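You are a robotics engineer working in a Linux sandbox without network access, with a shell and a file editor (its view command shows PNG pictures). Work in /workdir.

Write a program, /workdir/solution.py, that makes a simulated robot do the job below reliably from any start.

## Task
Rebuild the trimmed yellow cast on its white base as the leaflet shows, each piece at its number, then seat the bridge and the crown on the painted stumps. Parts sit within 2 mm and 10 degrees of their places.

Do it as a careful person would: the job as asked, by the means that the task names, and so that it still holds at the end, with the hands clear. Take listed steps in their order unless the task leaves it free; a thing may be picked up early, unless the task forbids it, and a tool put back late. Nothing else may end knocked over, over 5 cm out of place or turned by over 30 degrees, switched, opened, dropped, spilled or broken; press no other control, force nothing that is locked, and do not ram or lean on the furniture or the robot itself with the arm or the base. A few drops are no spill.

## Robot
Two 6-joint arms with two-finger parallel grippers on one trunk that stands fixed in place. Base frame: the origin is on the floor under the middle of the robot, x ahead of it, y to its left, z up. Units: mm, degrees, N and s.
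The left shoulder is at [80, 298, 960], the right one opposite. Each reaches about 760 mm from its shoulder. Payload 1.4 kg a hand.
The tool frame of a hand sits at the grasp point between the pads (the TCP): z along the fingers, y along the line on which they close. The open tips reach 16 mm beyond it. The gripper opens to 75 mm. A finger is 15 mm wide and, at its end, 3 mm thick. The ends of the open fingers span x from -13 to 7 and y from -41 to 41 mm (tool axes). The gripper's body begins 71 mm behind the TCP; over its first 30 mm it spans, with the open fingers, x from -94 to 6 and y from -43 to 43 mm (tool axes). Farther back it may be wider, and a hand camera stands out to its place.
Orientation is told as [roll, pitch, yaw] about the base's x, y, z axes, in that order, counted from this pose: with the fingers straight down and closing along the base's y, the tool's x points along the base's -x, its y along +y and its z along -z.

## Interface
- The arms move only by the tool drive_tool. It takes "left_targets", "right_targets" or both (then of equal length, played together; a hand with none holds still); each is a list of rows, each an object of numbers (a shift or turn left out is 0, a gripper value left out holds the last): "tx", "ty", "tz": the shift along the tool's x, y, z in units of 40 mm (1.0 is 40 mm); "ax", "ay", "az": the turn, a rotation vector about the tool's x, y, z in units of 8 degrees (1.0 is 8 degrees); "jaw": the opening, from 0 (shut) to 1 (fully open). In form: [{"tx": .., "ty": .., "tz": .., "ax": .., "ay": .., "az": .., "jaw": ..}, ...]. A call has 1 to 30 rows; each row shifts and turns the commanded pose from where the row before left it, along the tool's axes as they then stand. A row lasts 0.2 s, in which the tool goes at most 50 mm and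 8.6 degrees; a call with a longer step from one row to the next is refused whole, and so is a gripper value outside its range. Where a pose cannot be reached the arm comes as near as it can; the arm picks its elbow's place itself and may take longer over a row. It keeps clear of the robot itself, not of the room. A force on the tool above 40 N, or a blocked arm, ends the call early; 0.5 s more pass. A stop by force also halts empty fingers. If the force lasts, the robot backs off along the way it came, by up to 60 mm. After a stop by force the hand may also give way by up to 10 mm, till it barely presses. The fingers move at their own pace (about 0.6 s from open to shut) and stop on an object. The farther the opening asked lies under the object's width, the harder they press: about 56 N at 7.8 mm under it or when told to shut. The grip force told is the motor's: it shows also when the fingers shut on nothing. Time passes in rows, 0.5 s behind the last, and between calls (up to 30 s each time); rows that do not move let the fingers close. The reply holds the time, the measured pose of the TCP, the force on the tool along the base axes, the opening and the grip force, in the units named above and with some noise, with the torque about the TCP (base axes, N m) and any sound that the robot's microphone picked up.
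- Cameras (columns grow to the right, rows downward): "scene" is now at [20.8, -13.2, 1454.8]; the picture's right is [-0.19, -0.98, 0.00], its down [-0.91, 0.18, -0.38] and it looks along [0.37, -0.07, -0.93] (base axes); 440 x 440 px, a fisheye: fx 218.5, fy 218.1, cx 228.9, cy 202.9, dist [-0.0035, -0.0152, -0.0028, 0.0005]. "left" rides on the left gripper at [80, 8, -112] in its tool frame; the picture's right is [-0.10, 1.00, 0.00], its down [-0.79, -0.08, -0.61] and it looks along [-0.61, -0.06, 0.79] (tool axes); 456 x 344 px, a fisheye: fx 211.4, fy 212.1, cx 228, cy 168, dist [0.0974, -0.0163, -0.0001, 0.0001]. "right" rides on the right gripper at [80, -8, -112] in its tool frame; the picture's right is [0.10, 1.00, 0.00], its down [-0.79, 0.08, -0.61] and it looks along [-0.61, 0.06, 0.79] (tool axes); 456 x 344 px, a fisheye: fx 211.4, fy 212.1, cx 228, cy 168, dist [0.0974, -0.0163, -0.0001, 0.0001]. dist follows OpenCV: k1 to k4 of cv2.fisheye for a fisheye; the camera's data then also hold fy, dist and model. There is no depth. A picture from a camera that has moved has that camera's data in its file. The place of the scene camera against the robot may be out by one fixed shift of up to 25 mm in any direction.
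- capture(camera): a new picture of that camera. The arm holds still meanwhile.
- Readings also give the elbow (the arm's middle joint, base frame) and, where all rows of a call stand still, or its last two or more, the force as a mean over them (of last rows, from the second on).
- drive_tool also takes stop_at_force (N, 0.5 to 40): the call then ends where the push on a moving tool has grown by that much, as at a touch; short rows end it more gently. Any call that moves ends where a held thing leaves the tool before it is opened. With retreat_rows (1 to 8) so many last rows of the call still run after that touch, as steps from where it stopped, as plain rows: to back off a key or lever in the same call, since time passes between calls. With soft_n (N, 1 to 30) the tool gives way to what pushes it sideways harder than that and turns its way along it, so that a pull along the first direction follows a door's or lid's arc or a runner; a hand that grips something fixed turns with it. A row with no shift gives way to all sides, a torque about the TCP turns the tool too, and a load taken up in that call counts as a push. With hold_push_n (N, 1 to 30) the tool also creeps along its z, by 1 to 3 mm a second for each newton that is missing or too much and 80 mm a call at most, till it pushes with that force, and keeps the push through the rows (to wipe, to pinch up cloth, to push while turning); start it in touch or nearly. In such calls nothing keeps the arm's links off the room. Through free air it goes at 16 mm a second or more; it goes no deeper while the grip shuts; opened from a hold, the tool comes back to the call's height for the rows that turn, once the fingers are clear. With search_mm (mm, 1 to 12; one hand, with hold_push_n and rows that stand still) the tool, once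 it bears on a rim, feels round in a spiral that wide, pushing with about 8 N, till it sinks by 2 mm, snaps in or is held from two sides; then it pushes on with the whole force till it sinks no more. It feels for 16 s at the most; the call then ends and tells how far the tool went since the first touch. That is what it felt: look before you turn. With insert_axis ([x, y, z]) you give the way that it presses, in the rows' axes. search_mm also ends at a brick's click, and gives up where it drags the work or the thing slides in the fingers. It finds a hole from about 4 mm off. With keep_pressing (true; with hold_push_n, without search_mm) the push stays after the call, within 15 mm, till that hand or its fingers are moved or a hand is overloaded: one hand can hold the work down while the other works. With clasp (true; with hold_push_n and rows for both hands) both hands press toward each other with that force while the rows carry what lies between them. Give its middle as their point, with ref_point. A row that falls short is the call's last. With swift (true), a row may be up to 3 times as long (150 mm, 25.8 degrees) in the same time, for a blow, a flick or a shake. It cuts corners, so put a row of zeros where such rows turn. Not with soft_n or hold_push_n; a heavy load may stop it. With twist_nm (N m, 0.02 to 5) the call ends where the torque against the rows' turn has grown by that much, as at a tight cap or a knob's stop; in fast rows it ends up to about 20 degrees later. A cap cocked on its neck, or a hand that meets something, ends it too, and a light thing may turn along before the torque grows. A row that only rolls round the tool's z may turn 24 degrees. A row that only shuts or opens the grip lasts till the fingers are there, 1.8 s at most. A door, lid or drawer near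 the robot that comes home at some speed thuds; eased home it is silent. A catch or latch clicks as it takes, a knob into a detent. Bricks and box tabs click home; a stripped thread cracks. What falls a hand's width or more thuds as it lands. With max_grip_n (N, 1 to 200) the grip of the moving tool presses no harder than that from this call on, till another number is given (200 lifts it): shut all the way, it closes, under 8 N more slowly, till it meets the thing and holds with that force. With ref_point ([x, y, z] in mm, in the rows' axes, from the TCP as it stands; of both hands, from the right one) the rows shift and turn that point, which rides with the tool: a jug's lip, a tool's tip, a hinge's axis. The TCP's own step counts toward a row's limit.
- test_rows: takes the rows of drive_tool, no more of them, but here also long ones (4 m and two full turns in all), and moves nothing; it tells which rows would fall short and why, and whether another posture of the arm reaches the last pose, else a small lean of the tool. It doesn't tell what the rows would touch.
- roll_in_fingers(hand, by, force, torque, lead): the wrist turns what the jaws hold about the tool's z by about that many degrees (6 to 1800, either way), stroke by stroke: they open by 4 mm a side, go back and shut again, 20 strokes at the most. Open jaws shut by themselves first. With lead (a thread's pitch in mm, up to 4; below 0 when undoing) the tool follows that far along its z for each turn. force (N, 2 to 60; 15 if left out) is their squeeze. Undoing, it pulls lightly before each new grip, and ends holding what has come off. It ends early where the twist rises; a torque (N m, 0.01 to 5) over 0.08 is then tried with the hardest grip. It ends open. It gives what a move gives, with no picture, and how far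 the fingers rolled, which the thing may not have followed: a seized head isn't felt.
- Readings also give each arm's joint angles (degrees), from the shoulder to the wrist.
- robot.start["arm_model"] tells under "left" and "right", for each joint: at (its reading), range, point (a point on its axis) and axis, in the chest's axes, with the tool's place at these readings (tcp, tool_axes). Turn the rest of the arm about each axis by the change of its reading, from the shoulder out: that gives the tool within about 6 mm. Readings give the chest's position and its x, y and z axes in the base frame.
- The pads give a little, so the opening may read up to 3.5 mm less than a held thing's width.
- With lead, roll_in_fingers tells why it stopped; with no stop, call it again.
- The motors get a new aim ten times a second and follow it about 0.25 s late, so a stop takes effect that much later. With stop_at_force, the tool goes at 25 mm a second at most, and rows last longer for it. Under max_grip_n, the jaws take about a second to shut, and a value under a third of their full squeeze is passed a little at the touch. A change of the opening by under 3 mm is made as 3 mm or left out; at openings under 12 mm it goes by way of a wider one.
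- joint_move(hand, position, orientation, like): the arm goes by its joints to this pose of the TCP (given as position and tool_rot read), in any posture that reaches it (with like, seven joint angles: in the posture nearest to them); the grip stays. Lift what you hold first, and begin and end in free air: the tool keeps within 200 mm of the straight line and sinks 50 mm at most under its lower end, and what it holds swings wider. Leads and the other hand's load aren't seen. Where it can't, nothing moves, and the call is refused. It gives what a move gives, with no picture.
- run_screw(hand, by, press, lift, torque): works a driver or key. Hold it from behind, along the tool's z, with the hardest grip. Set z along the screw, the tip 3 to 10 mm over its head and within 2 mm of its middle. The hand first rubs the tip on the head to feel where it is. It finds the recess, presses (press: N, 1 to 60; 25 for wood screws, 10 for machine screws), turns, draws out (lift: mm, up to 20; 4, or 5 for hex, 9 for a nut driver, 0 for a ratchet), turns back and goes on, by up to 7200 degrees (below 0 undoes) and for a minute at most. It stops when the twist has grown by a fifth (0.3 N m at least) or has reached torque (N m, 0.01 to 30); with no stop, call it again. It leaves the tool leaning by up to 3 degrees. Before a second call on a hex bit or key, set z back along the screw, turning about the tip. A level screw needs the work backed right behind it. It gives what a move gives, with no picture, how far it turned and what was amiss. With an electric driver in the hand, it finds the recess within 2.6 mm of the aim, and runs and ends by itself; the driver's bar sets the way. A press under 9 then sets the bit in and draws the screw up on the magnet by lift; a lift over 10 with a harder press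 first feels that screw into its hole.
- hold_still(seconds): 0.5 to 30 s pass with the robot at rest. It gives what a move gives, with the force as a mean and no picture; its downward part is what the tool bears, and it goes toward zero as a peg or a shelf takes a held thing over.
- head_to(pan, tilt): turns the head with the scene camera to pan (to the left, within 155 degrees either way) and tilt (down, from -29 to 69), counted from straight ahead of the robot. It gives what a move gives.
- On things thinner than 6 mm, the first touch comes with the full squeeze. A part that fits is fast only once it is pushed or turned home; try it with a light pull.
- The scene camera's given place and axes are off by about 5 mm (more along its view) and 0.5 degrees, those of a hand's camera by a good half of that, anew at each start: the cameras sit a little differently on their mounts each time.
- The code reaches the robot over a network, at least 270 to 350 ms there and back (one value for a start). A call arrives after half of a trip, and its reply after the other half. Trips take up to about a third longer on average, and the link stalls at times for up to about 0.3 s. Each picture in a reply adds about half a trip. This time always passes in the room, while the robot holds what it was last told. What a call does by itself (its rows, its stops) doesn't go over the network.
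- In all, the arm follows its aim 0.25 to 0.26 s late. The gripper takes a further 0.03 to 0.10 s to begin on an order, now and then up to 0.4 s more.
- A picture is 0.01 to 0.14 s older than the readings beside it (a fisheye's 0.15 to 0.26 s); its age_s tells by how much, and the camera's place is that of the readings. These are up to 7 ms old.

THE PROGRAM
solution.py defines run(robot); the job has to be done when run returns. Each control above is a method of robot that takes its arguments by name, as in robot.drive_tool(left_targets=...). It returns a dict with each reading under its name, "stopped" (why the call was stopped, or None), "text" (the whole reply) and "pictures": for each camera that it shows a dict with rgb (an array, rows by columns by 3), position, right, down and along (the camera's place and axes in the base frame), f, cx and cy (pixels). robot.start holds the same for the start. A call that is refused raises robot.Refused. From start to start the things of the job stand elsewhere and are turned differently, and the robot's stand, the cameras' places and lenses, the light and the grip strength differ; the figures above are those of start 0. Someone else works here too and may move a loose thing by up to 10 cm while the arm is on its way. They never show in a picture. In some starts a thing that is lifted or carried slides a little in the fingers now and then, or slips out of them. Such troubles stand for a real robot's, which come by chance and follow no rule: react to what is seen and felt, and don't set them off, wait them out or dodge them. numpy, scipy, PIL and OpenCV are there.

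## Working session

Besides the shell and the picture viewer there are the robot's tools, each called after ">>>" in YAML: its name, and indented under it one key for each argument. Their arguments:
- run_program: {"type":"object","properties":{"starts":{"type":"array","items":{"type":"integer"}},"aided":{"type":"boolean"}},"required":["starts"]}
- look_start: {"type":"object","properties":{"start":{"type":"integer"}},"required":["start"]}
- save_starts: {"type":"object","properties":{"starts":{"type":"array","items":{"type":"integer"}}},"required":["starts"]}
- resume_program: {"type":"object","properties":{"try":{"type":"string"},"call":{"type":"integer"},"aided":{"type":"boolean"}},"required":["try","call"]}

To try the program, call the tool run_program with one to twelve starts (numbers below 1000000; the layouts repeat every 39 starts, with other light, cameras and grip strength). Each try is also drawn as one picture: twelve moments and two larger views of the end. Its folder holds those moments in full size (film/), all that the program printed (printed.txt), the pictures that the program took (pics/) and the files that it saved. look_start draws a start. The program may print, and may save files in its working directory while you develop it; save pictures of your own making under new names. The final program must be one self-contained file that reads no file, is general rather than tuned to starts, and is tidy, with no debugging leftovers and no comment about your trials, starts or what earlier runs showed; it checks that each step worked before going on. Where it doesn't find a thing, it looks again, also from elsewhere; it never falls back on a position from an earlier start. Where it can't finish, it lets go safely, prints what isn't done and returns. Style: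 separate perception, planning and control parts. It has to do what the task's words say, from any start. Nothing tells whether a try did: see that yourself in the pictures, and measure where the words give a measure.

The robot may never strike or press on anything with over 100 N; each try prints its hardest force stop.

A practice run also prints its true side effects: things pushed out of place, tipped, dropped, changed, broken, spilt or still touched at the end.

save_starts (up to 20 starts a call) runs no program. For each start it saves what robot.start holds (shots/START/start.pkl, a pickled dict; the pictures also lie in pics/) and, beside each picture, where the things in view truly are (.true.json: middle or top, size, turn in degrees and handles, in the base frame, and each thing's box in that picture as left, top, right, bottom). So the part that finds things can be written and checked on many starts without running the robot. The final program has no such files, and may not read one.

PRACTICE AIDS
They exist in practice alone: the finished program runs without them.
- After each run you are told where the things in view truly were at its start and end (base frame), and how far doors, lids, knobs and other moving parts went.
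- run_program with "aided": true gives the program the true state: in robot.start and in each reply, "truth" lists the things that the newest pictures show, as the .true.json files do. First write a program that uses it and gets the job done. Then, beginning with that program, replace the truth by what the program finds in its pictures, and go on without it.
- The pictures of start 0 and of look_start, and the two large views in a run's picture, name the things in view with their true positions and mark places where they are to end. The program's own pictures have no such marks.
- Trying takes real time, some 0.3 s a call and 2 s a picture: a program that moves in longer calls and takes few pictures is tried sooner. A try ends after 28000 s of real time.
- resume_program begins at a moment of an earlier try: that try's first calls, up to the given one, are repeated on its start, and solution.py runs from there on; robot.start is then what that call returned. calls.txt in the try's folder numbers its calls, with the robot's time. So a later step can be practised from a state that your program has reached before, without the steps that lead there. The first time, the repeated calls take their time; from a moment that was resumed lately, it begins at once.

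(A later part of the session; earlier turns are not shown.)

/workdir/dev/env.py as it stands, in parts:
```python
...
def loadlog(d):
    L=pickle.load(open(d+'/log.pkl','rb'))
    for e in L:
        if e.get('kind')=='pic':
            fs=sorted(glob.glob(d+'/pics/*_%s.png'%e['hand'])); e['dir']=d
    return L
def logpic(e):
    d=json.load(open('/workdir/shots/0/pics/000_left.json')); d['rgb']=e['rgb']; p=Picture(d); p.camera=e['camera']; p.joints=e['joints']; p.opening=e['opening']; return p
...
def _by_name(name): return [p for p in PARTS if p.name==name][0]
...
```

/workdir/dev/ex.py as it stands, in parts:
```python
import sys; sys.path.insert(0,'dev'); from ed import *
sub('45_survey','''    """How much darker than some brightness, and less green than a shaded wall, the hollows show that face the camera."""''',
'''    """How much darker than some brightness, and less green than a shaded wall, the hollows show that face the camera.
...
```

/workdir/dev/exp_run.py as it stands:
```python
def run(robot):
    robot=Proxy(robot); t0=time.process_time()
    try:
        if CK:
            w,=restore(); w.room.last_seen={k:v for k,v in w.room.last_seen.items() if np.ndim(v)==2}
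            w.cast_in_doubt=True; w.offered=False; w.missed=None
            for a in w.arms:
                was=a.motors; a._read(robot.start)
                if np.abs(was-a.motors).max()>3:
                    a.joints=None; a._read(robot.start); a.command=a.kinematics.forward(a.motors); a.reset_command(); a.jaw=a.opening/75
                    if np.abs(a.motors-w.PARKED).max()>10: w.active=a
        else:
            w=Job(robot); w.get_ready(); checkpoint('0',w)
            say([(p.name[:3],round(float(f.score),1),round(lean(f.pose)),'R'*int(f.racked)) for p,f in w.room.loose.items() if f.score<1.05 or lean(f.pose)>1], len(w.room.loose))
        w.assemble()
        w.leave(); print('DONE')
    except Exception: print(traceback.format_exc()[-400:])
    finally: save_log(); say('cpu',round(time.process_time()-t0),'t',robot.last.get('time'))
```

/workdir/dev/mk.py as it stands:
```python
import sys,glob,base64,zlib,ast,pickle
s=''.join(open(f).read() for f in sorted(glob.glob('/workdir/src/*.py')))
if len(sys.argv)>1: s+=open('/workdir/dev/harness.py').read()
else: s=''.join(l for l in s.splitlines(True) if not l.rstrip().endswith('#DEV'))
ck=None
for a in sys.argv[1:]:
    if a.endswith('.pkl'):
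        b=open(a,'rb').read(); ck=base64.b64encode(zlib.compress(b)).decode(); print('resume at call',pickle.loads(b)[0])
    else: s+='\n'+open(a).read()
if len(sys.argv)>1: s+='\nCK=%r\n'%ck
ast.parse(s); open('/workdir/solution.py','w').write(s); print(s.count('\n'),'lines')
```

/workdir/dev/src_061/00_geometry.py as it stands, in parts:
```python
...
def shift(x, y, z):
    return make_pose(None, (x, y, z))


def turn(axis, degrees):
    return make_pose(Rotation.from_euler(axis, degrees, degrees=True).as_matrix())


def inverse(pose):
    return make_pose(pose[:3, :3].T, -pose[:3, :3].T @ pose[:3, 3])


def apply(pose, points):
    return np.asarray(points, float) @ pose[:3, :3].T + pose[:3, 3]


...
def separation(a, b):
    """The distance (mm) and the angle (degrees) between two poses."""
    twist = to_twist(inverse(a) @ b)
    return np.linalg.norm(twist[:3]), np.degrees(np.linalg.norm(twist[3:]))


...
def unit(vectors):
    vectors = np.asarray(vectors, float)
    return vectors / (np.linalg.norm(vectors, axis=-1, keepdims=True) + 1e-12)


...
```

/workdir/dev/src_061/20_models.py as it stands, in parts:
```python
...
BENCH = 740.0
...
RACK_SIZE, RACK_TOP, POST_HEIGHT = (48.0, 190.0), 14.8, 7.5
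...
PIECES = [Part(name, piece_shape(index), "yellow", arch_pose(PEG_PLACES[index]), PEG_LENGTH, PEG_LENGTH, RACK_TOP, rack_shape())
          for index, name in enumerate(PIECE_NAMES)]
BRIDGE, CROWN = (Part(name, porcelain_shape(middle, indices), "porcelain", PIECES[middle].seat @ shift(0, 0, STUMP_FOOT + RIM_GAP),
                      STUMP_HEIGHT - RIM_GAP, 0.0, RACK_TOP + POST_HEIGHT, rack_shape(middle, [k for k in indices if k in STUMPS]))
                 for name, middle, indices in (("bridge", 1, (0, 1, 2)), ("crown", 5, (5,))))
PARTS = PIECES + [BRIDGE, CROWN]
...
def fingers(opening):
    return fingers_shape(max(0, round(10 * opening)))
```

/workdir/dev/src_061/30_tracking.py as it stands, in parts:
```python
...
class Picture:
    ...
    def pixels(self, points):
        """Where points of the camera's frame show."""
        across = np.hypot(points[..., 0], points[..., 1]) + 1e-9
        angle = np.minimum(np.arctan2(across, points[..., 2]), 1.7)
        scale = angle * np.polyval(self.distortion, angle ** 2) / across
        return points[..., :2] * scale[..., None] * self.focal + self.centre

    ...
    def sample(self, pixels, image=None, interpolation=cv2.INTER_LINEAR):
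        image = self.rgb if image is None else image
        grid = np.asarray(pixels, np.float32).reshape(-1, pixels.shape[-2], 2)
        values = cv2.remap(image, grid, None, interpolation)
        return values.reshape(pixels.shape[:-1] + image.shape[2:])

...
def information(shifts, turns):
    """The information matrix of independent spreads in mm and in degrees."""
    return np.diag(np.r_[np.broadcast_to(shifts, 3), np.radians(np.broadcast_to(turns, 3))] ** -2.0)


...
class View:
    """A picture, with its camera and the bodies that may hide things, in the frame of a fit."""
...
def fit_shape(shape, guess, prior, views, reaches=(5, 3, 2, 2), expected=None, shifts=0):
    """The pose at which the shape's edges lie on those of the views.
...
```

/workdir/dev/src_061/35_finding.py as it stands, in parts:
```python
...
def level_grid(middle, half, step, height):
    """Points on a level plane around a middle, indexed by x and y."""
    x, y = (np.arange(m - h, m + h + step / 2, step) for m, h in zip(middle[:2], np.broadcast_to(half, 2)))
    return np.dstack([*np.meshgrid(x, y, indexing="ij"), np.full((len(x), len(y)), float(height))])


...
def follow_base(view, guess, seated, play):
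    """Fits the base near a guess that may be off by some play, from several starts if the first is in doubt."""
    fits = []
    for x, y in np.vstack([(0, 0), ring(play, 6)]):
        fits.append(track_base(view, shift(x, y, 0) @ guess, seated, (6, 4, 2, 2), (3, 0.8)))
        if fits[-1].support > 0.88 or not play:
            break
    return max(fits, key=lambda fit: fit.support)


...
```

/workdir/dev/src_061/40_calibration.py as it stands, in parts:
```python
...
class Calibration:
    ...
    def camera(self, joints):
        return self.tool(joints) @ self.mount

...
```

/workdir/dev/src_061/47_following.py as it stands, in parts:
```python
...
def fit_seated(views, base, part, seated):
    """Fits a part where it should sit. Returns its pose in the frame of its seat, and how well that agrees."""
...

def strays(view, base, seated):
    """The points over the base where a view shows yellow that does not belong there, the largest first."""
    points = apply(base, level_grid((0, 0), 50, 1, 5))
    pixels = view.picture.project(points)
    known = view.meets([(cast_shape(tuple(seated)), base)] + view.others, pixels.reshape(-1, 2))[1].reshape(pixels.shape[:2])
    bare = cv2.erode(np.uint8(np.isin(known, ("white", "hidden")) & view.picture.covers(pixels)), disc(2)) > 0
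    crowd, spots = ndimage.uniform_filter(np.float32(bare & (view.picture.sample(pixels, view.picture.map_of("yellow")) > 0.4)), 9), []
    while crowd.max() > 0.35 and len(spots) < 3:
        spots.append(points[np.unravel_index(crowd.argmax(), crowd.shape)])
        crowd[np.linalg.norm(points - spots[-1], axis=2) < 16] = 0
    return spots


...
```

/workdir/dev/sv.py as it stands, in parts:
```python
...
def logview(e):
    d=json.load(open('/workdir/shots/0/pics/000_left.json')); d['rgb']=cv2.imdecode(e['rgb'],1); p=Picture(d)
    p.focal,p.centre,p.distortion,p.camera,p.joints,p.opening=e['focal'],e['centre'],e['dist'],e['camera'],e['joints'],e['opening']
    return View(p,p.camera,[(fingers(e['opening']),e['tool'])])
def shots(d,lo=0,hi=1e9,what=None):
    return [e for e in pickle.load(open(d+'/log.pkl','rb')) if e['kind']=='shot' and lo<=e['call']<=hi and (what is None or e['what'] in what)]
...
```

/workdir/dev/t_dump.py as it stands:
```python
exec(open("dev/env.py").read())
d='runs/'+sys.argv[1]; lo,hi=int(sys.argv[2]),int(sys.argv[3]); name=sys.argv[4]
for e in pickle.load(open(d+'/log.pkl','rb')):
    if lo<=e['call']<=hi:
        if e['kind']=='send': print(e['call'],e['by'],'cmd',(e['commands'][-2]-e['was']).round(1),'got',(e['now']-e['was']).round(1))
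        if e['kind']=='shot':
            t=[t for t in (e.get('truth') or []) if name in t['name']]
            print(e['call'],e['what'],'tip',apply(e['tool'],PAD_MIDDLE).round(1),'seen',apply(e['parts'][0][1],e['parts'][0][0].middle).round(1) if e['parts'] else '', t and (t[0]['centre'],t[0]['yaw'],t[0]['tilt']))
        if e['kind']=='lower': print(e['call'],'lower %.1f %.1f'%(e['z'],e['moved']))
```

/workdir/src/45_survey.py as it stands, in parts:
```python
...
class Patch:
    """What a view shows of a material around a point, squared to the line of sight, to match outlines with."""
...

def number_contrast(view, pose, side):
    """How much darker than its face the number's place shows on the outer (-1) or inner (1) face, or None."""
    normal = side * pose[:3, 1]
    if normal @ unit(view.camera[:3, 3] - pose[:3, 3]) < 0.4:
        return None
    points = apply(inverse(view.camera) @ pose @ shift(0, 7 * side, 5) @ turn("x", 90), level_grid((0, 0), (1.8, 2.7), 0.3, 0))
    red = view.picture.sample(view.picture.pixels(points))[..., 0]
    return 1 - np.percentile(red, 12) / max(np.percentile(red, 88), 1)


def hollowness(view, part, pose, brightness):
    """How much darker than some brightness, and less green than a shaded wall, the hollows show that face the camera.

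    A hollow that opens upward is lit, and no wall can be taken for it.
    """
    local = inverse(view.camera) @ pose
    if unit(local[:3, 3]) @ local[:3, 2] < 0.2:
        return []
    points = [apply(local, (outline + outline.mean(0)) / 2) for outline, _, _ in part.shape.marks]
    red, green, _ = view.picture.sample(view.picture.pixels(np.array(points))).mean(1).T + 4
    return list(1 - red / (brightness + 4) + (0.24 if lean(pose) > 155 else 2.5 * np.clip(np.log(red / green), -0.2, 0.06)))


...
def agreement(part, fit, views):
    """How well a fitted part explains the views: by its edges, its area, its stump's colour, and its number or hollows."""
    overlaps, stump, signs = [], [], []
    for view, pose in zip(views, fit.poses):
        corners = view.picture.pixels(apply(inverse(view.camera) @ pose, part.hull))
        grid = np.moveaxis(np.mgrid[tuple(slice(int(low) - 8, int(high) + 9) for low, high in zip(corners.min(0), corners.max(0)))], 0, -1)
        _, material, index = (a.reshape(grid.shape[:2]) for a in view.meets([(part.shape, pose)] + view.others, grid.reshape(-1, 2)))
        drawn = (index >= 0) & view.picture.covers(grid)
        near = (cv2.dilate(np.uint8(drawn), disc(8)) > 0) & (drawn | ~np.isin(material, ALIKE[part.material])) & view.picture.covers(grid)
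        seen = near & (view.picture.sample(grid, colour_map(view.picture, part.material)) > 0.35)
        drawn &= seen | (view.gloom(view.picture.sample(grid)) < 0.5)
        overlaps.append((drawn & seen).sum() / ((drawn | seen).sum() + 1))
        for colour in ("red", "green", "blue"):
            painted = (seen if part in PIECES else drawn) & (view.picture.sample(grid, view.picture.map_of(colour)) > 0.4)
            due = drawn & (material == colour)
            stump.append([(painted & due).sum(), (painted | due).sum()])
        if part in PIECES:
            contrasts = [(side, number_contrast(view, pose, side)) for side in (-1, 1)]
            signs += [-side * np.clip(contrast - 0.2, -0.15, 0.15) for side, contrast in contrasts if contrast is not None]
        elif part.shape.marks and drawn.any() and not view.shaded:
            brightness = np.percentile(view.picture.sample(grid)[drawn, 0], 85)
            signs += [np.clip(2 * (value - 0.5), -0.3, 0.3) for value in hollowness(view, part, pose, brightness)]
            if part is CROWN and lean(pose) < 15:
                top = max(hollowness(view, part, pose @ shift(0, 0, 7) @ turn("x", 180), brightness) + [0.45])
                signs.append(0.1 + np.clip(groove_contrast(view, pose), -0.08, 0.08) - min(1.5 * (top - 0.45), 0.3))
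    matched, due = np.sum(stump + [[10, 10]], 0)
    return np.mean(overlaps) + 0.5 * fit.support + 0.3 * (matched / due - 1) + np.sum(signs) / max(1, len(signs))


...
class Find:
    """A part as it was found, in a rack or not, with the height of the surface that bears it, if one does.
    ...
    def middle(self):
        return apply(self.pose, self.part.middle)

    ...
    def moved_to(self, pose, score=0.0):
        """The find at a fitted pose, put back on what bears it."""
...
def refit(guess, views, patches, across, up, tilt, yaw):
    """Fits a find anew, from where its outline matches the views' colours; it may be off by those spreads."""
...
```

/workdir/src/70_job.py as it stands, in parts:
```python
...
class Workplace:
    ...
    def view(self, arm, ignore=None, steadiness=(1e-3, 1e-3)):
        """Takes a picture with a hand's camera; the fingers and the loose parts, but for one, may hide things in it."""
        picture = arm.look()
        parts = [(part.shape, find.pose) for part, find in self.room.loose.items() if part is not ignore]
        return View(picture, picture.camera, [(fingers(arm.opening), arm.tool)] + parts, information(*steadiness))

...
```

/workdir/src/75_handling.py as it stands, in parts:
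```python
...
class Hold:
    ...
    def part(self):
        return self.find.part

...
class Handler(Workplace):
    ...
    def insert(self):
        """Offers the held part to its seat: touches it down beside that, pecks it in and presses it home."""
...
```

```bash
cd /workdir && cat > /tmp/e3.py <<'E'
import sys; sys.path.insert(0,'dev'); from ed import *
cut('45_survey','def number_contrast','def hollowness','''def number_contrast(view, pose, side):
    """How unevenly the number's place shows on the outer (-1) or inner (1) face, apart from a slope of shade, or None."""
    normal = side * pose[:3, 1]
    if normal @ unit(view.camera[:3, 3] - pose[:3, 3]) < 0.4:
        return None
    places = level_grid((0, 0), (2.4, 3.0), 0.3, 0).reshape(-1, 3)
    points = apply(inverse(view.camera) @ pose @ shift(0, 7 * side, 5) @ turn("x", 90), places)
    shades, plane = np.log(np.maximum(view.picture.sample(view.picture.pixels(points))[:, 0], 0) + 2), places + [0, 0, 1]
    return np.ptp(np.percentile(shades - plane @ np.linalg.lstsq(plane, shades, rcond=None)[0], (12, 88)))


''')
sub('45_survey','np.clip(contrast - 0.2, -0.15, 0.15)','np.clip(1.3 * (contrast - 0.16), -0.15, 0.15)')
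E
python /tmp/e3.py; python dev/t_num.py 061_start80 428 430; grep -n "def sample" -A14 src/*.py | cut -c1-160 | head -20; cat > dev/t_marg.py <<'E'
exec(open("dev/env.py").read())
def mkviews(vs): return [View(logpic(dict(rgb=rgb,camera=cam,joints=None,opening=op)),cam,[(fingers(op),tool)],information(2.5,1.0)) for rgb,cam,op,tool in vs]
out=[]
for run in sorted(glob.glob('runs/058_*')+glob.glob('runs/061_*')):
    L=[e for e in loadlog(run) if e['kind']=='examine']; cur=[]
    for k,e in enumerate(L):
        cur=cur[:e['count']]+e['views']
        if (k+1==len(L) or L[k+1]['count']==0) and e['finds'] and len(cur)>1 and e['finds'][0][2]>1.0:
            n,pose,s=e['finds'][0]; P=[p for p in PARTS if p.name==n][0]
            if P not in PIECES: continue
            V=mkviews(cur); floor=BENCH+RACK_TOP if e['racked'] else apply(pose,P.hull)[:,2].min()
            f=Find(P,pose,e['racked'],floor); pa=[Patch(v,'yellow',f.middle,13) for v in V]
            a=refit(f,V,pa,7,1,2,15)[0].score
            r=f.moved_to(pose@shift(*P.middle)@turn('z',180)@shift(*-P.middle)); b=refit(r,V,pa,7,1,2,15)[0].score
            out.append((round(float(a-b),2),run[5:],e['call'],n[:4],len(V),round(float(a),2),round(float(s),2)))
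out.sort(); print(len(out)); print(*out[:12],sep='\n'); print(np.median([o[0] for o in out]),np.median([o[5]-o[6] for o in out]),np.sort([o[5]-o[6] for o in out])[:6])
E
python dev/t_marg.py
```

```text
1.32 [-1.   -0.03  0.  ] [-0.63  0.77 -0.03] sup 0.79 [[(-1, None), (1, None)], [(-1, None), (1, 0.11)]]
1.27 [ 0.  1. -0.] [ 0. -0.  1.] sup 0.64 [[(-1, None), (1, 0.01)], [(-1, None), (1, 0.03)]]
1.13 [ 1.   -0.06 -0.  ] [ 0.64 -0.76 -0.06] sup 0.75 [[(-1, None), (1, None)], [(-1, 0.09), (1, None)]]
1.12 [ 0.  1. -0.] [-0.  0.  1.] sup 0.45 [[(-1, None), (1, 0.03)], [(-1, None), (1, 0.03)]]
src/30_tracking.py:80:    def sample(self, pixels, image=None, interpolation=cv2.INTER_LINEAR):
src/30_tracking.py-81-        image = self.rgb if image is None else image
src/30_tracking.py-82-        grid = np.asarray(pixels, np.float32).reshape(-1, pixels.shape[-2], 2)
src/30_tracking.py-83-        values = cv2.remap(image, grid, None, interpolation)
src/30_tracking.py-84-        return values.reshape(pixels.shape[:-1] + image.shape[2:])
src/30_tracking.py-85-
src/30_tracking.py-86-    def map_of(self, material):
src/30_tracking.py-87-        if material not in self._maps:
src/30_tracking.py-88-            self._maps[material] = likeness(cv2.GaussianBlur(self.rgb, (0, 0), 0.6), material).astype(np.float32)
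src/30_tracking.py-89-        return self._maps[material]
src/30_tracking.py-90-
src/30_tracking.py-91-
src/30_tracking.py-92-def nudged(pose, change):
src/30_tracking.py-93-    """The pose shifted, and turned about its own origin, along the axes of its parent frame."""
src/30_tracking.py-94-    return make_pose(from_twist(change)[:3, :3] @ pose[:3, :3], pose[:3, 3] + change[:3])
163
(-0.18, '061_start80', 430, 'mola', 2, 1.14, 1.35)
(0.09, '061_start87', 91, 'red ', 2, 1.14, 1.17)
(0.14, '058_start81', 93, 'blue', 2, 1.16, 1.23)
(0.14, '058_start91', 506, 'mola', 4, 1.29, 1.23)
(0.14, '061_start89', 722, 'gree', 2, 1.17, 1.16)
(0.15, '058_start91', 423, 'mola', 3, 1.28, 1.31)
(0.17, '061_start92', 479, 'mola', 2, 1.23, 1.24)
(0.18, '058_start93', 82, 'red ', 2, 1.25, 1.29)
(0.19, '061_start87', 828, 'mola', 4, 1.31, 1.28)
(0.19, '061_start92', 69, 'mola', 2, 1.32, 1.39)
(0.2, '058_start90', 75, 'mola', 3, 1.33, 1.3)
(0.2, '061_start83', 622, 'mola', 2, 1.3, 1.35)
0.33 0.0 [-0.21 -0.16 -0.09 -0.09 -0.07 -0.07]
```

```bash
cd /workdir && python dev/sv.py 061_start80 536 760 check 15 34 | tail -2; cat dev/t_chk2.py | head -30
```

```text
exec(open('/workdir/dev/sv.py').read().split("if sys.argv[0]")[0])
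for r in sys.argv[1].split(','):
 for d in sorted(glob.glob('runs/%s*'%r)):
  row=[]
  for e in shots(d,0,1e9,['check']):
    v=logview(e); part=_by_name(e['parts'][0][0].name); seated=[_by_name(q.name) for q in e['seated']]
    t=[t for t in e['truth'] or [] if t['name'].endswith(part.name)]
    try: off,sc=fit_seated([v],e['cast'],part,seated)
    except Trouble: row.append('%d lost'%e['call']); continue
    row.append('%d %s z%.1f(%s) a%.0f s%.2f'%(e['call'],part.name[:3],off[2,3],'%.1f/%d'%(t[0]['centre'][2]-794-part.seat[2,3]-part.middle[2],t[0]['tilt']) if t else '?',separation(np.eye(4),off)[1],sc))
  print(d,' | '.join(row))
```

View /workdir/dev/a.png

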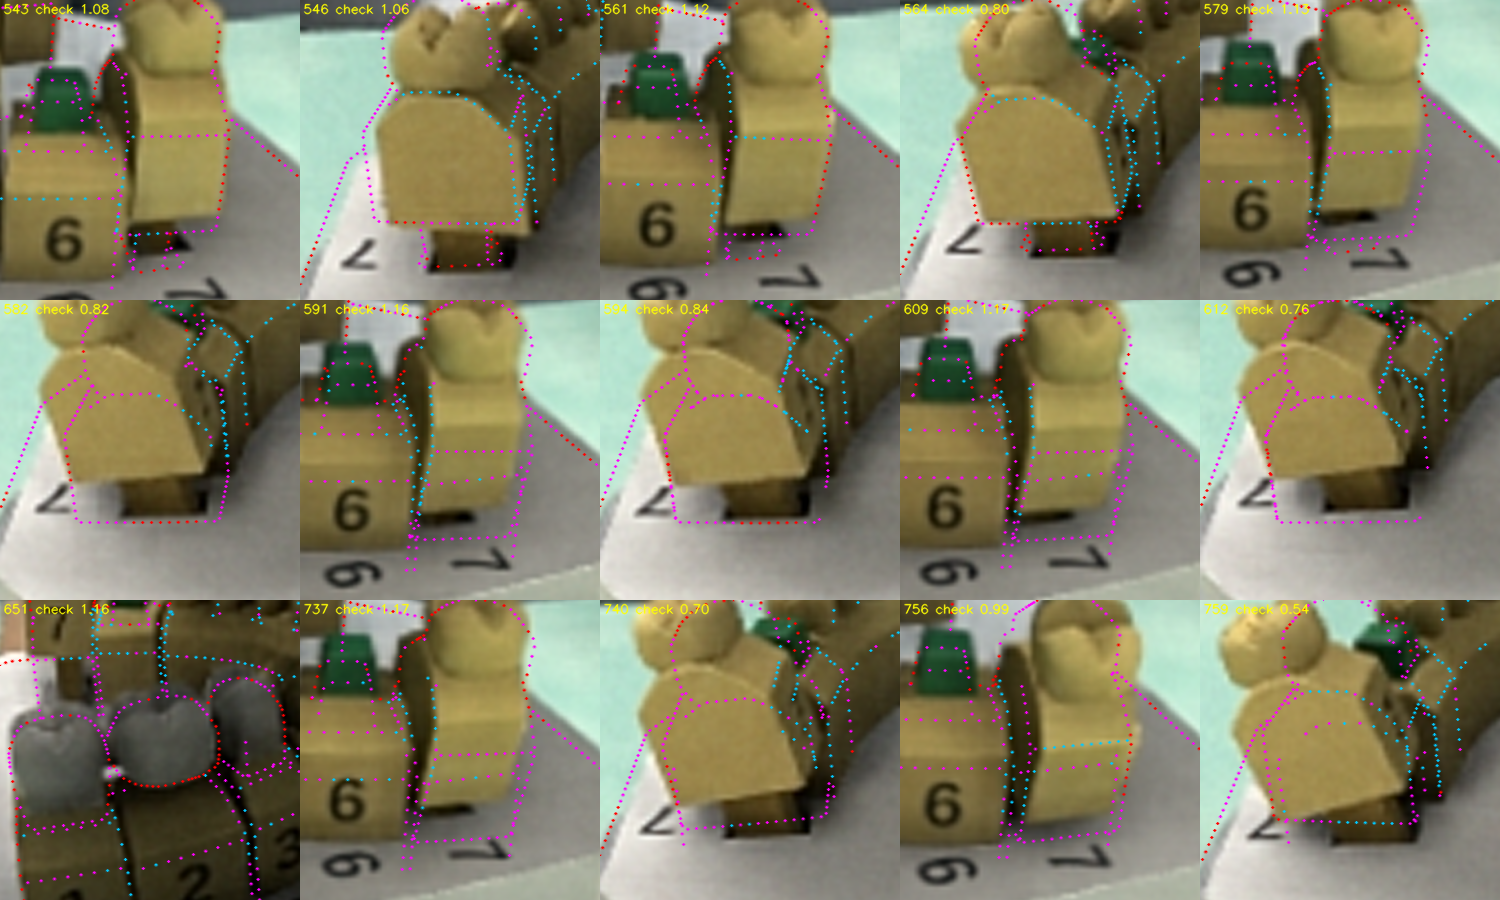

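```bash
cd /workdir && cat > /tmp/e4.py <<'E'
import sys; sys.path.insert(0,'dev'); from ed import *
cut('47_following','    fits = []\n    for height in','def strays','''    fits, doubts = [], []
    starts = [(height, 0) for height in np.linspace(0, part.entry, 4)] + [(0.45 * part.entry, 180), (0.7 * part.entry, 180)] * (part in PIECES)
    for height, angle in starts:
        across, askew = 0.02 + 0.05 * height, 0.3 + 0.2 * height
        prior = information((across, across, 2.0), (askew, 2.0 if part is BRIDGE else askew, askew))
        fits.append(fit_shape(part.shape, shift(0, 0, height) @ turn("z", angle), prior, local, (4, 3, 2)))
    scores = [agreement(part, fit, local) - 0.004 * fit.pose[2, 3] for fit in fits]
    note(kind='seatfits',scores=np.round(scores,2)) #DEV
    return fits[np.argmax(scores)].pose, max(scores)


''')
E
python /tmp/e4.py; cat > dev/t_chk3.py <<'E'
exec(open('/workdir/dev/sv.py').read().split("if sys.argv[0]")[0])
NOTES=[]
def note(**k): NOTES.append(k)
for r in sys.argv[1].split(','):
 for d in sorted(glob.glob('runs/%s*'%r)):
  row=[]; prev=None
  for e in shots(d,0,1e9,['check']):
    v=logview(e); part=_by_name(e['parts'][0][0].name); seated=[_by_name(q.name) for q in e['seated']]
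    if part not in PIECES: continue
    V=[prev[1],v] if prev and prev[2] is part and e['call']-prev[0]<=4 else [v]; prev=(e['call'],v,part)
    off,sc=fit_seated(V,e['cast'],part,seated); s=NOTES[-1]['scores']
    t=[t for t in e['truth'] or [] if t['name'].endswith(part.name)]
    if len(sys.argv)>2 or s[:4].max()-s[4:].max()<0.2 or sc<1.12: row.append('%d %s v%d z%.1f(%s) a%.0f %.2f/%.2f'%(e['call'],part.name[:3],len(V),off[2,3],'%.1f/%d'%(t[0]['centre'][2]-794-part.seat[2,3]-part.middle[2],t[0]['tilt']) if t else '?',separation(np.eye(4),off)[1],s[:4].max(),s[4:].max()))
  print(d[5:],' | '.join(row))
E
python dev/t_chk3.py 061,058 2>&1 | cut -c1-900
```

```text
061_start80 543 mol v1 z5.4(5.5/0) a176 1.03/1.36 | 546 mol v2 z6.0(5.5/0) a178 1.01/1.34 | 561 mol v1 z4.5(5.5/9) a178 1.11/1.41 | 564 mol v2 z4.9(5.5/9) a176 0.82/1.15 | 579 mol v1 z4.1(5.5/12) a177 1.14/1.43 | 582 mol v2 z4.5(5.5/12) a175 0.83/1.07 | 591 mol v1 z4.1(5.5/12) a177 1.14/1.42 | 594 mol v2 z4.6(5.5/12) a174 0.81/1.07 | 609 mol v1 z3.7(5.5/14) a178 1.13/1.44 | 612 mol v2 z4.2(5.5/14) a177 0.76/0.91 | 737 mol v1 z3.9(5.5/15) a178 1.17/1.42 | 740 mol v2 z4.2(5.5/15) a177 0.76/0.93 | 756 mol v1 z2.9(5.5/21) a180 0.98/1.18 | 759 mol v2 z5.0(5.5/21) a179 0.57/0.62
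061_start82 
061_start83 
061_start84 
061_start87 
061_start88 
061_start89 
061_start92 
058_start78 
058_start79 
058_start81 
058_start85 
058_start86 
058_start90 
058_start91 246 blu v1 z-0.2(-0.0/0) a1 1.10/0.36 | 289 sho v1 z0.2(-0.8/0) a1 1.07/0.50
058_start93 
```

```bash
cd /workdir && sed 's/w.offered=False/w.offered=True/' dev/exp_run.py > dev/exp_f3.py && python dev/mk.py dev/exp_f3.py runs/061_start80/ck_6.pkl; sed -n '534,544p' runs/061_start80/calls.txt | tr '\n' ';'; for s in 83 87 88 89; do echo; echo == $s; grep -B1 -A1 " out " runs/061_start$s/say.txt | grep "pick\| out " | cut -c1-290; done
```

```text
resume at call 340
3239 lines
534 1225.1 s drive_tool;535 1225.4 s capture;536 1227.4 s drive_tool;537 1229.2 s drive_tool;538 1230.8 s drive_tool;539 1232.5 s drive_tool;540 1235.1 s drive_tool;541 1240.3 s drive_tool;542 1245.5 s drive_tool;543 1245.8 s capture;544 1252.0 s drive_tool;
== 83
944 pick crown left  tilt -21  off None tries 5 [-0.3 0.2 0.8] w 10.3 9.5 9.2 F 20.1 sc 1.00 sank [-0.9 1. 0.1]
978 out  [-1.3 -3. 4.2] [0.6 -0.3 3.4] [0.5 0. 3.3] [1. -0.4 2.7] [1.4 0.4 2.6] [1.9 -0.3 2.7] [1.7 0.2 2.6] [1.9 0.6 2.4] [3.7 -0.1 3.7] [3. -0.8 3.5] [0.8 0.4 2.5] [1.6 -0.8 3.]

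== 87
417 pick molar piece right  tilt 0  off -2.1 tries 0 [-1.9 -0.5 0.4] w 14.0 13.8 13.2 F 23.7 sc 1.26 sank [0.1 0.1 0.3]
437 out  [-1.2 -12.5 11.1]
634 out  [3.8 -3. 8.5] [1.8 -0.5 5.4] P[3.5 0.1 4.4] P[4. -0.2 5.3]
952 pick crown right  tilt 0  off -0.2 tries 2 [0.4 -0.2 0.6] w 10.1 9.6 8.8 F 23.6 sc 1.06 sank [-0.3 -0.1 -0.1]
968 out  [-2.8 -6.2 8.9] [-5.8 -8.1 6.5] [-8.4 -11.8 0.2]

== 88
704 pick crown left  tilt -15  off 2.9 tries 4 [-0.7 1.6 0.4] w 10.3 9.5 9.0 F 23.3 sc 1.21 sank [-0. -0. 0.3]
740 out  [-0.8 -4.2 8.9] [3.9 0.6 6.3] [2. 0.5 5.7] [1.9 0.3 5.6] [2.1 0.6 5.9] [1.6 0.3 5.5] [1.7 -0.1 5.7] [2.4 0.6 5.6] [2.6 0.4 6.] [0.8 0.4 6.1] [2.3 0.2 5.5] [0.7 -3.4 7.6]

== 89
851 pick molar piece left  tilt -38  off 3.3 tries 0 [0.2 -0.2 0.8] w 14.0 13.6 13.3 F 20.9 sc 1.19 sank [-0.1 0.1 -0.1]
885 out  [1.8 -3.9 8.7] [1.7 -0.6 8.2] [1.3 -0.4 8.5] [1.4 -0.3 8.6] [1.4 -0.5 8.6] [0.8 -0.8 8.7] [0.2 -0.3 8.8] [-0. 0. 9.3] [-0.6 -0.4 9.3] [0.4 -0.7 9.] [0.5 -0.8 8.7] [-0.2 -1.6 9.3]
942 pick molar piece left  tilt -38  off 3.0 tries 1 [0.4 0.8 1.1] w 14.0 13.4 13.1 F 23.8 sc 1.24 sank [-0.9 0.6 -0.3]
976 out  [1.4 -2.6 8.7] [1.1 -0.3 8.] [0.8 -0.5 8.8] [0.5 -0.9 8.9] [0.4 -0.8 9.] [0.7 -0.6 8.9] [0.3 -0.7 8.8] [-0.2 -0.9 9.] [0.3 0.1 8.8] [-1.1 0.2 9.5] [-0.6 -0.5 9.1] [-0.6 -0.1 9.2]
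1102 pick molar piece left  tilt -39  off 2.8 tries 2 [1.8 0.4 -0.8] w 14.0 13.6 13.1 F 20.4 sc 1.29 sank [-0.1 0.1 0.3]
1136 out  [2.4 -3. 9.] [0.5 0. 8.8] [0.2 -0.3 9.] [0.4 -0.9 8.9] [0.4 -0.6 8.9] [-0.2 -0.4 8.9] [-0.8 -0. 9.1] [-0.7 -0.9 9.1] [-0.9 -0.8 9.] [-0.2 -0.6 9.1] [-1.1 -0.4 9.3] [-1. 0.5 9.1]
```

>>> resume_program:
  try: "061_start80"
  call: 540
  aided: true

```text
start 80: the program ran to its end; ended at 1589 s after 152 calls; force stops 0; side effects: none; picture: runs/062_start80/film.png
truly, at the start (base frame, mm): white cast base middle [425.0, 16.0, 767.0], turned -45.0 degrees; red die middle [484.0, 77.0, 754.0], turned -148.0 degrees; gap piece middle [260.0, -80.0, 751.0], turned 46.0 degrees; short front piece middle [359.0, -52.0, 755.0], turned 0.0 degrees; long front piece middle [394.0, -220.0, 755.0], turned -76.0 degrees; green die middle [270.0, 69.0, 754.0], turned -51.0 degrees; molar piece middle [334.0, -16.0, 745.0], turned -46.0 degrees; porcelain bridge middle [375.0, 94.0, 766.0], turned -45.0 degrees; wooden die rack middle [322.0, 39.0, 753.0], turned -45.0 degrees; wooden die rack middle [491.0, -131.0, 753.0], turned -45.0 degrees; bur stand middle [568.0, -236.0, 751.0], turned -45.0 degrees; black sanding drum middle [634.0, -131.0, 767.0], turned -45.0 degrees; cast leaflet middle [649.0, 126.0, 873.0], turned -50.0 degrees; blue drying rack middle [653.0, -151.0, 749.0], turned -45.0 degrees; white felt wheel middle [672.0, -170.0, 763.0], turned -45.0 degrees
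truly, at the end (base frame, mm): white cast base middle [425.0, 16.0, 767.0], turned -45.0 degrees; red die middle [416.0, 43.0, 798.0], turned -130.0 degrees; gap piece middle [410.0, 35.0, 795.0], turned -124.0 degrees; blue die middle [406.0, 27.0, 798.0], turned -113.0 degrees; short front piece middle [404.0, 11.0, 799.0], turned -80.0 degrees; long front piece middle [423.0, -5.0, 799.0], turned 2.0 degrees; green die middle [444.0, 1.0, 798.0], turned 32.0 degrees; molar piece middle [453.0, 7.0, 799.0], turned 40.0 degrees; porcelain bridge middle [411.0, 35.0, 812.0], turned -121.0 degrees
Trouble: the molar piece does not sit right
DONE
```

```bash
cd /workdir; cut -c1-260 runs/062_start80/say.txt; python dev/t_dump.py 061_start89 855 885 molar | grep held | cut -c1-150; python dev/t_dump.py 061_start88 708 740 crown | grep held | cut -c1-150
```

```text
345 check [5.3 2.2 5.1 176.2] 1.41
348 check [6. -0.2 -1.8 177.3] 1.4
348
353 review long  1.0 0.95
356 check [-0. 0.9 1. 0.7] 1.5
372 pick molar piece left  tilt -7 T off None tries 1 [0.3 0. -0.3] w 14.0 13.4 13.0 F 24.0 sc 0.00 sank [0.6 -0.7 0.5]
391 in  [2.3 -3.5 8.7] [0.5 -0.4 3.5] P[0.4 -0.3 -0.6] P[0.4 -0.3 -0.5] aim [0.7 -0.1 8.6] h 0.5 [0.5 1.7 0.3]
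399 check [-0.4 -0.2 0.2 0.1] 1.48
399 CK 7
418 pick bridge left  tilt 0  off 0.3 tries 0 [-0.8 -0.7 0.4] w 10.3 10.3 9.9 F 25.1 sc 1.23 sank [-0.1 0.1 0.6]
438 in  [0.2 -0.9 8.4] [-1.2 -1. 5.6] [-0.8 -0.3 2.] P[-0.6 -0.3 1.3] P[-0.4 0.2 1.] aim [-1.1 -0.1 6.1] h -0.0 [-1.3 0.5 0.4]
445 check [0.3 -0.9 0.7 -0.3] 1.24
445 CK 8
460 pick crown right  tilt -16  off 0.7 tries 1 [0.4 -0.5 0.6] w 10.3 9.4 8.8 F 23.9 sc 0.94 sank [0.7 0.3 1.8]
478 in  [1.5 -2.5 7.4] [-1.3 -0.3 0.8] P[-1.5 0.4 0.2] P[-0.6 0.1 0.4] aim [-1.3 -0.1 5.7] h -0.3 [0.7 0.5 -0.9]
485 check [0.8 1.3 -1. -0.] 1.33
485 CK 9
492 cpu 48 t 1588.5
857 held tip [585.1  77.7 847.6] seen [583.7  77.4 843.2] ([582.0, 75.0, 844.0], 15.0, 1)
859 held tip [588.2  75.9 829.4] seen [587.3  75.8 824.9] ([584.0, 73.0, 825.0], 14.0, 1)
861 held tip [587.6  76.3 820.1] seen [586.6  76.2 815.7] ([584.0, 73.0, 816.0], 15.0, 1)
863 held tip [586.6  75.9 812.6] seen [585.4  75.5 808.2] ([583.0, 73.0, 809.0], 15.0, 0)
865 held tip [585.   78.2 812.1] seen [583.6  78.  807.7] ([582.0, 75.0, 809.0], 13.0, 2)
867 held tip [584.4  78.2 812.6] seen [582.9  77.9 808.1] ([582.0, 75.0, 809.0], 14.0, 1)
869 held tip [584.1  78.3 812.8] seen [582.7  77.9 808.4] ([581.0, 75.0, 810.0], 14.0, 1)
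871 held tip [583.9  77.8 812.6] seen [582.6  77.5 808.3] ([581.0, 75.0, 810.0], 14.0, 1)
873 held tip [583.7  77.3 812.6] seen [582.3  76.9 808.2] ([581.0, 75.0, 810.0], 14.0, 1)
875 held tip [583.1  77.9 812.5] seen [581.4  77.3 808.2] ([581.0, 75.0, 810.0], 15.0, 1)
877 held tip [583.   77.9 812.2] seen [581.7  77.4 808.1] ([580.0, 76.0, 810.0], 14.0, 1)
879 held tip [582.9  77.8 812.3] seen [581.3  77.3 808.2] ([580.0, 76.0, 810.0], 14.0, 1)
881 held tip [583.8  77.9 812.2] seen [582.4  77.4 808.1] ([581.0, 75.0, 810.0], 13.0, 1)
883 held tip [583.2  77.4 812.5] seen [581.7  76.9 808.3] ([581.0, 75.0, 810.0], 13.0, 1)
885 held tip [583.3  76.3 812.3] seen [581.7  75.7 808.3] ([581.0, 75.0, 809.0], 13.0, 1)
710 held tip [477.6  57.5 837.6] seen [478.1  56.2 834.8] ([478.0, 57.0, 834.0], 122.0, 1)
712 held tip [475.5  57.1 835. ] seen [475.9  56.  832.3] ([476.0, 56.0, 832.0], 122.0, 1)
714 held tip [473.5  57.3 823.1] seen [473.9  56.2 820.5] ([472.0, 54.0, 820.0], 120.0, 1)
716 held tip [477.5  58.  823.1] seen [477.8  57.  820.4] ([477.0, 56.0, 820.0], 121.0, 1)
718 held tip [476.6  56.4 821.8] seen [476.8  55.1 819.2] ([477.0, 55.0, 819.0], 119.0, 2)
720 held tip [470.5  57.9 819.3] seen [470.6  57.  816.6] ([471.0, 56.0, 816.0], 122.0, 3)
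722 held tip [471.9  56.9 818.8] seen [472.   55.8 816. ] ([472.0, 55.0, 816.0], 122.0, 3)
724 held tip [472.   57.2 818.4] seen [472.1  56.3 815.7] ([472.0, 55.0, 816.0], 122.0, 3)
726 held tip [472.1  57.6 818.7] seen [472.1  56.4 816. ] ([471.0, 55.0, 816.0], 121.0, 3)
728 held tip [473.2  57.5 818.8] seen [473.1  56.4 816. ] ([472.0, 55.0, 816.0], 122.0, 3)
730 held tip [473.5  58.1 819. ] seen [473.7  57.1 816.3] ([472.0, 54.0, 816.0], 121.0, 2)
732 held tip [472.7  58.6 818.7] seen [472.7  57.5 815.9] ([471.0, 55.0, 816.0], 120.0, 2)
734 held tip [473.3  59.2 818.7] seen [473.4  57.9 816. ] ([472.0, 55.0, 816.0], 118.0, 2)
736 held tip [474.4  58.3 819. ] seen [474.5  57.1 816.4] ([473.0, 54.0, 816.0], 119.0, 2)
738 held tip [474.   59.8 818.9] seen [474.   58.6 816.2] ([472.0, 55.0, 816.0], 120.0, 2)
740 held tip [476.6  59.5 821. ] seen [476.9  58.4 818.2] ([475.0, 56.0, 818.0], 120.0, 1)
```

```bash
cd /workdir && python dev/sv.py 061_start89 855 885 held 10 60 | tail -1; sed -n '/pick molar/,/CK 7/p' runs/061_start89/say.txt | cut -c1-150; python dev/t_dump.py 061_start89 860 876 molar | grep peck | cut -c1-150
```

```text
821 pick molar piece right  tilt -46  off 3.9 tries 2 [1.2 1. 0.5] w 14.0 13.3 12.9 F 23.9 sc 1.24 sank [0.1 0.1 -0.1]
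832 put 0 [0. 0.] 1 [2.4 3.1 1.8 -0.3 -0.3 0.4] 0.0
851 pick molar piece left  tilt -38  off 3.3 tries 0 [0.2 -0.2 0.8] w 14.0 13.6 13.3 F 20.9 sc 1.19 sank [-0.1 0.1 -0.1]
885 out  [1.8 -3.9 8.7] [1.7 -0.6 8.2] [1.3 -0.4 8.5] [1.4 -0.3 8.6] [1.4 -0.5 8.6] [0.8 -0.8 8.7] [0.2 -0.3 8.8] [-0. 0. 9.3] [-0.6 -0.4 9.3] [0.4 -0
885
895 put 0 [0. 0.] 2 [0.6 -0.1 2.1 -0. -0.5 -0.3] 0.1
903 review red d 1.3 1.31
905 check [1.9 -2.4 0.4 -0.3] 1.31
907 check [1.4 -1.7 0.1 -0.1] 1.35
920 check [0.2 -0.1 -0. -0.6] 1.29
922 review long  1.6 0.9
924 check [-0.1 0.8 0.3 1.2] 1.47
942 pick molar piece left  tilt -38  off 3.0 tries 1 [0.4 0.8 1.1] w 14.0 13.4 13.1 F 23.8 sc 1.24 sank [-0.9 0.6 -0.3]
976 out  [1.4 -2.6 8.7] [1.1 -0.3 8.] [0.8 -0.5 8.8] [0.5 -0.9 8.9] [0.4 -0.8 9.] [0.7 -0.6 8.9] [0.3 -0.7 8.8] [-0.2 -0.9 9.] [0.3 0.1 8.8] [-1.1 0.2
976
985 put 0 [0. 0.] 1 [1.9 -0.2 2. 0.1 -0.2 -0.5] 0.2
991
996 review long  1.1 0.85
998 check [0. 0.6 -0. 0.8] 1.47
1036 pick molar piece right  tilt -31  off -0.6 tries 3 [-0.1 -0.8 0.4] w 14.0 13.4 13.1 F 24.3 sc 1.36 sank [0.3 0.2 0.8]
1046 put 90 [-1. -0.] 1 [2.1 -0.3 0.2 -0. 0. -0.6] 0.8
1069 pick molar piece left  tilt -47  off 2.6 tries 2 [-0. 0.6 0.3] w 14.0 13.8 13.3 F 22.2 sc 1.18 sank [0. 0.2 -0.1]
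1079 put 0 [0. 0.] 1 [2.4 -2.9 3.5 0.1 0. 0.1] -0.5
1102 pick molar piece left  tilt -39  off 2.8 tries 2 [1.8 0.4 -0.8] w 14.0 13.6 13.1 F 20.4 sc 1.29 sank [-0.1 0.1 0.3]
1136 out  [2.4 -3. 9.] [0.5 0. 8.8] [0.2 -0.3 9.] [0.4 -0.9 8.9] [0.4 -0.6 8.9] [-0.2 -0.4 8.9] [-0.8 -0. 9.1] [-0.7 -0.9 9.1] [-0.9 -0.8 9.] [-0.2 -0
1136
1145 put 0 [0. 0.] 1 [3.6 -1.3 3.1 -0.1 -0.4 -0.1] -0.7
1153 review red d 1.2 1.26
1155 check [0.1 -0.1 0. -0.6] 1.34
1157 review long  0.4 0.89
1159 check [-0.1 0.9 0.1 0.9] 1.47
1175 pick molar piece left  tilt -37  off 3.2 tries 0 [0.6 0.6 1.] w 14.0 13.4 13.0 F 23.7 sc 1.35 sank [0. 0. -0.2]
1195 in  [2. -2.9 9.1] [0.1 -0.1 8.6] [0.9 0.1 6.5] P[0.7 0.7 -0.4] P[0.8 0.6 -0.7] aim [-0.3 0.1 9.3] h -0.2 [1.4 0.5 -2.5]
1203 check [-0.3 -0.2 0.3 0.3] 1.45
1203 CK 7
862 peck cmd [ 0.   2.5  0.6  1.3 -0.7  0.6] got [ 0.1  0.7  0.2 -0.4 -0.1  0.4]
864 peck cmd [ 0.   1.7  0.6  2.2 -0.7 -2.4] got [ 0.2 -0.1  0.1  0.2  0.1 -2.3]
866 peck cmd [ 0.   1.6  0.6  2.1 -0.8  0.8] got [ 0.   0.1 -0.3  0.5  0.2  0.9]
868 peck cmd [ 0.   1.7  0.6  2.2 -0.8  0.7] got [ 0.1 -0.1  0.1  0.1  0.2  0.7]
870 peck cmd [-0.   1.7  0.6  2.2 -1.1  0. ] got [-0.  -0.   0.1 -0.  -0.   0.2]
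872 peck cmd [ 0.   1.6  0.6  2.3 -1.1  0. ] got [-0.   0.1 -0.2  0.2 -0.1  0.1]
874 peck cmd [ 0.   1.7  0.6  2.4 -0.7  0.7] got [ 0.1  0.1 -0.2  0.4  0.5  0.9]
876 peck cmd [ 0.   1.7  0.6  2.  -1.2 -0.9] got [-0.1  0.2 -0.4  0.3 -0.1 -0.8]
```

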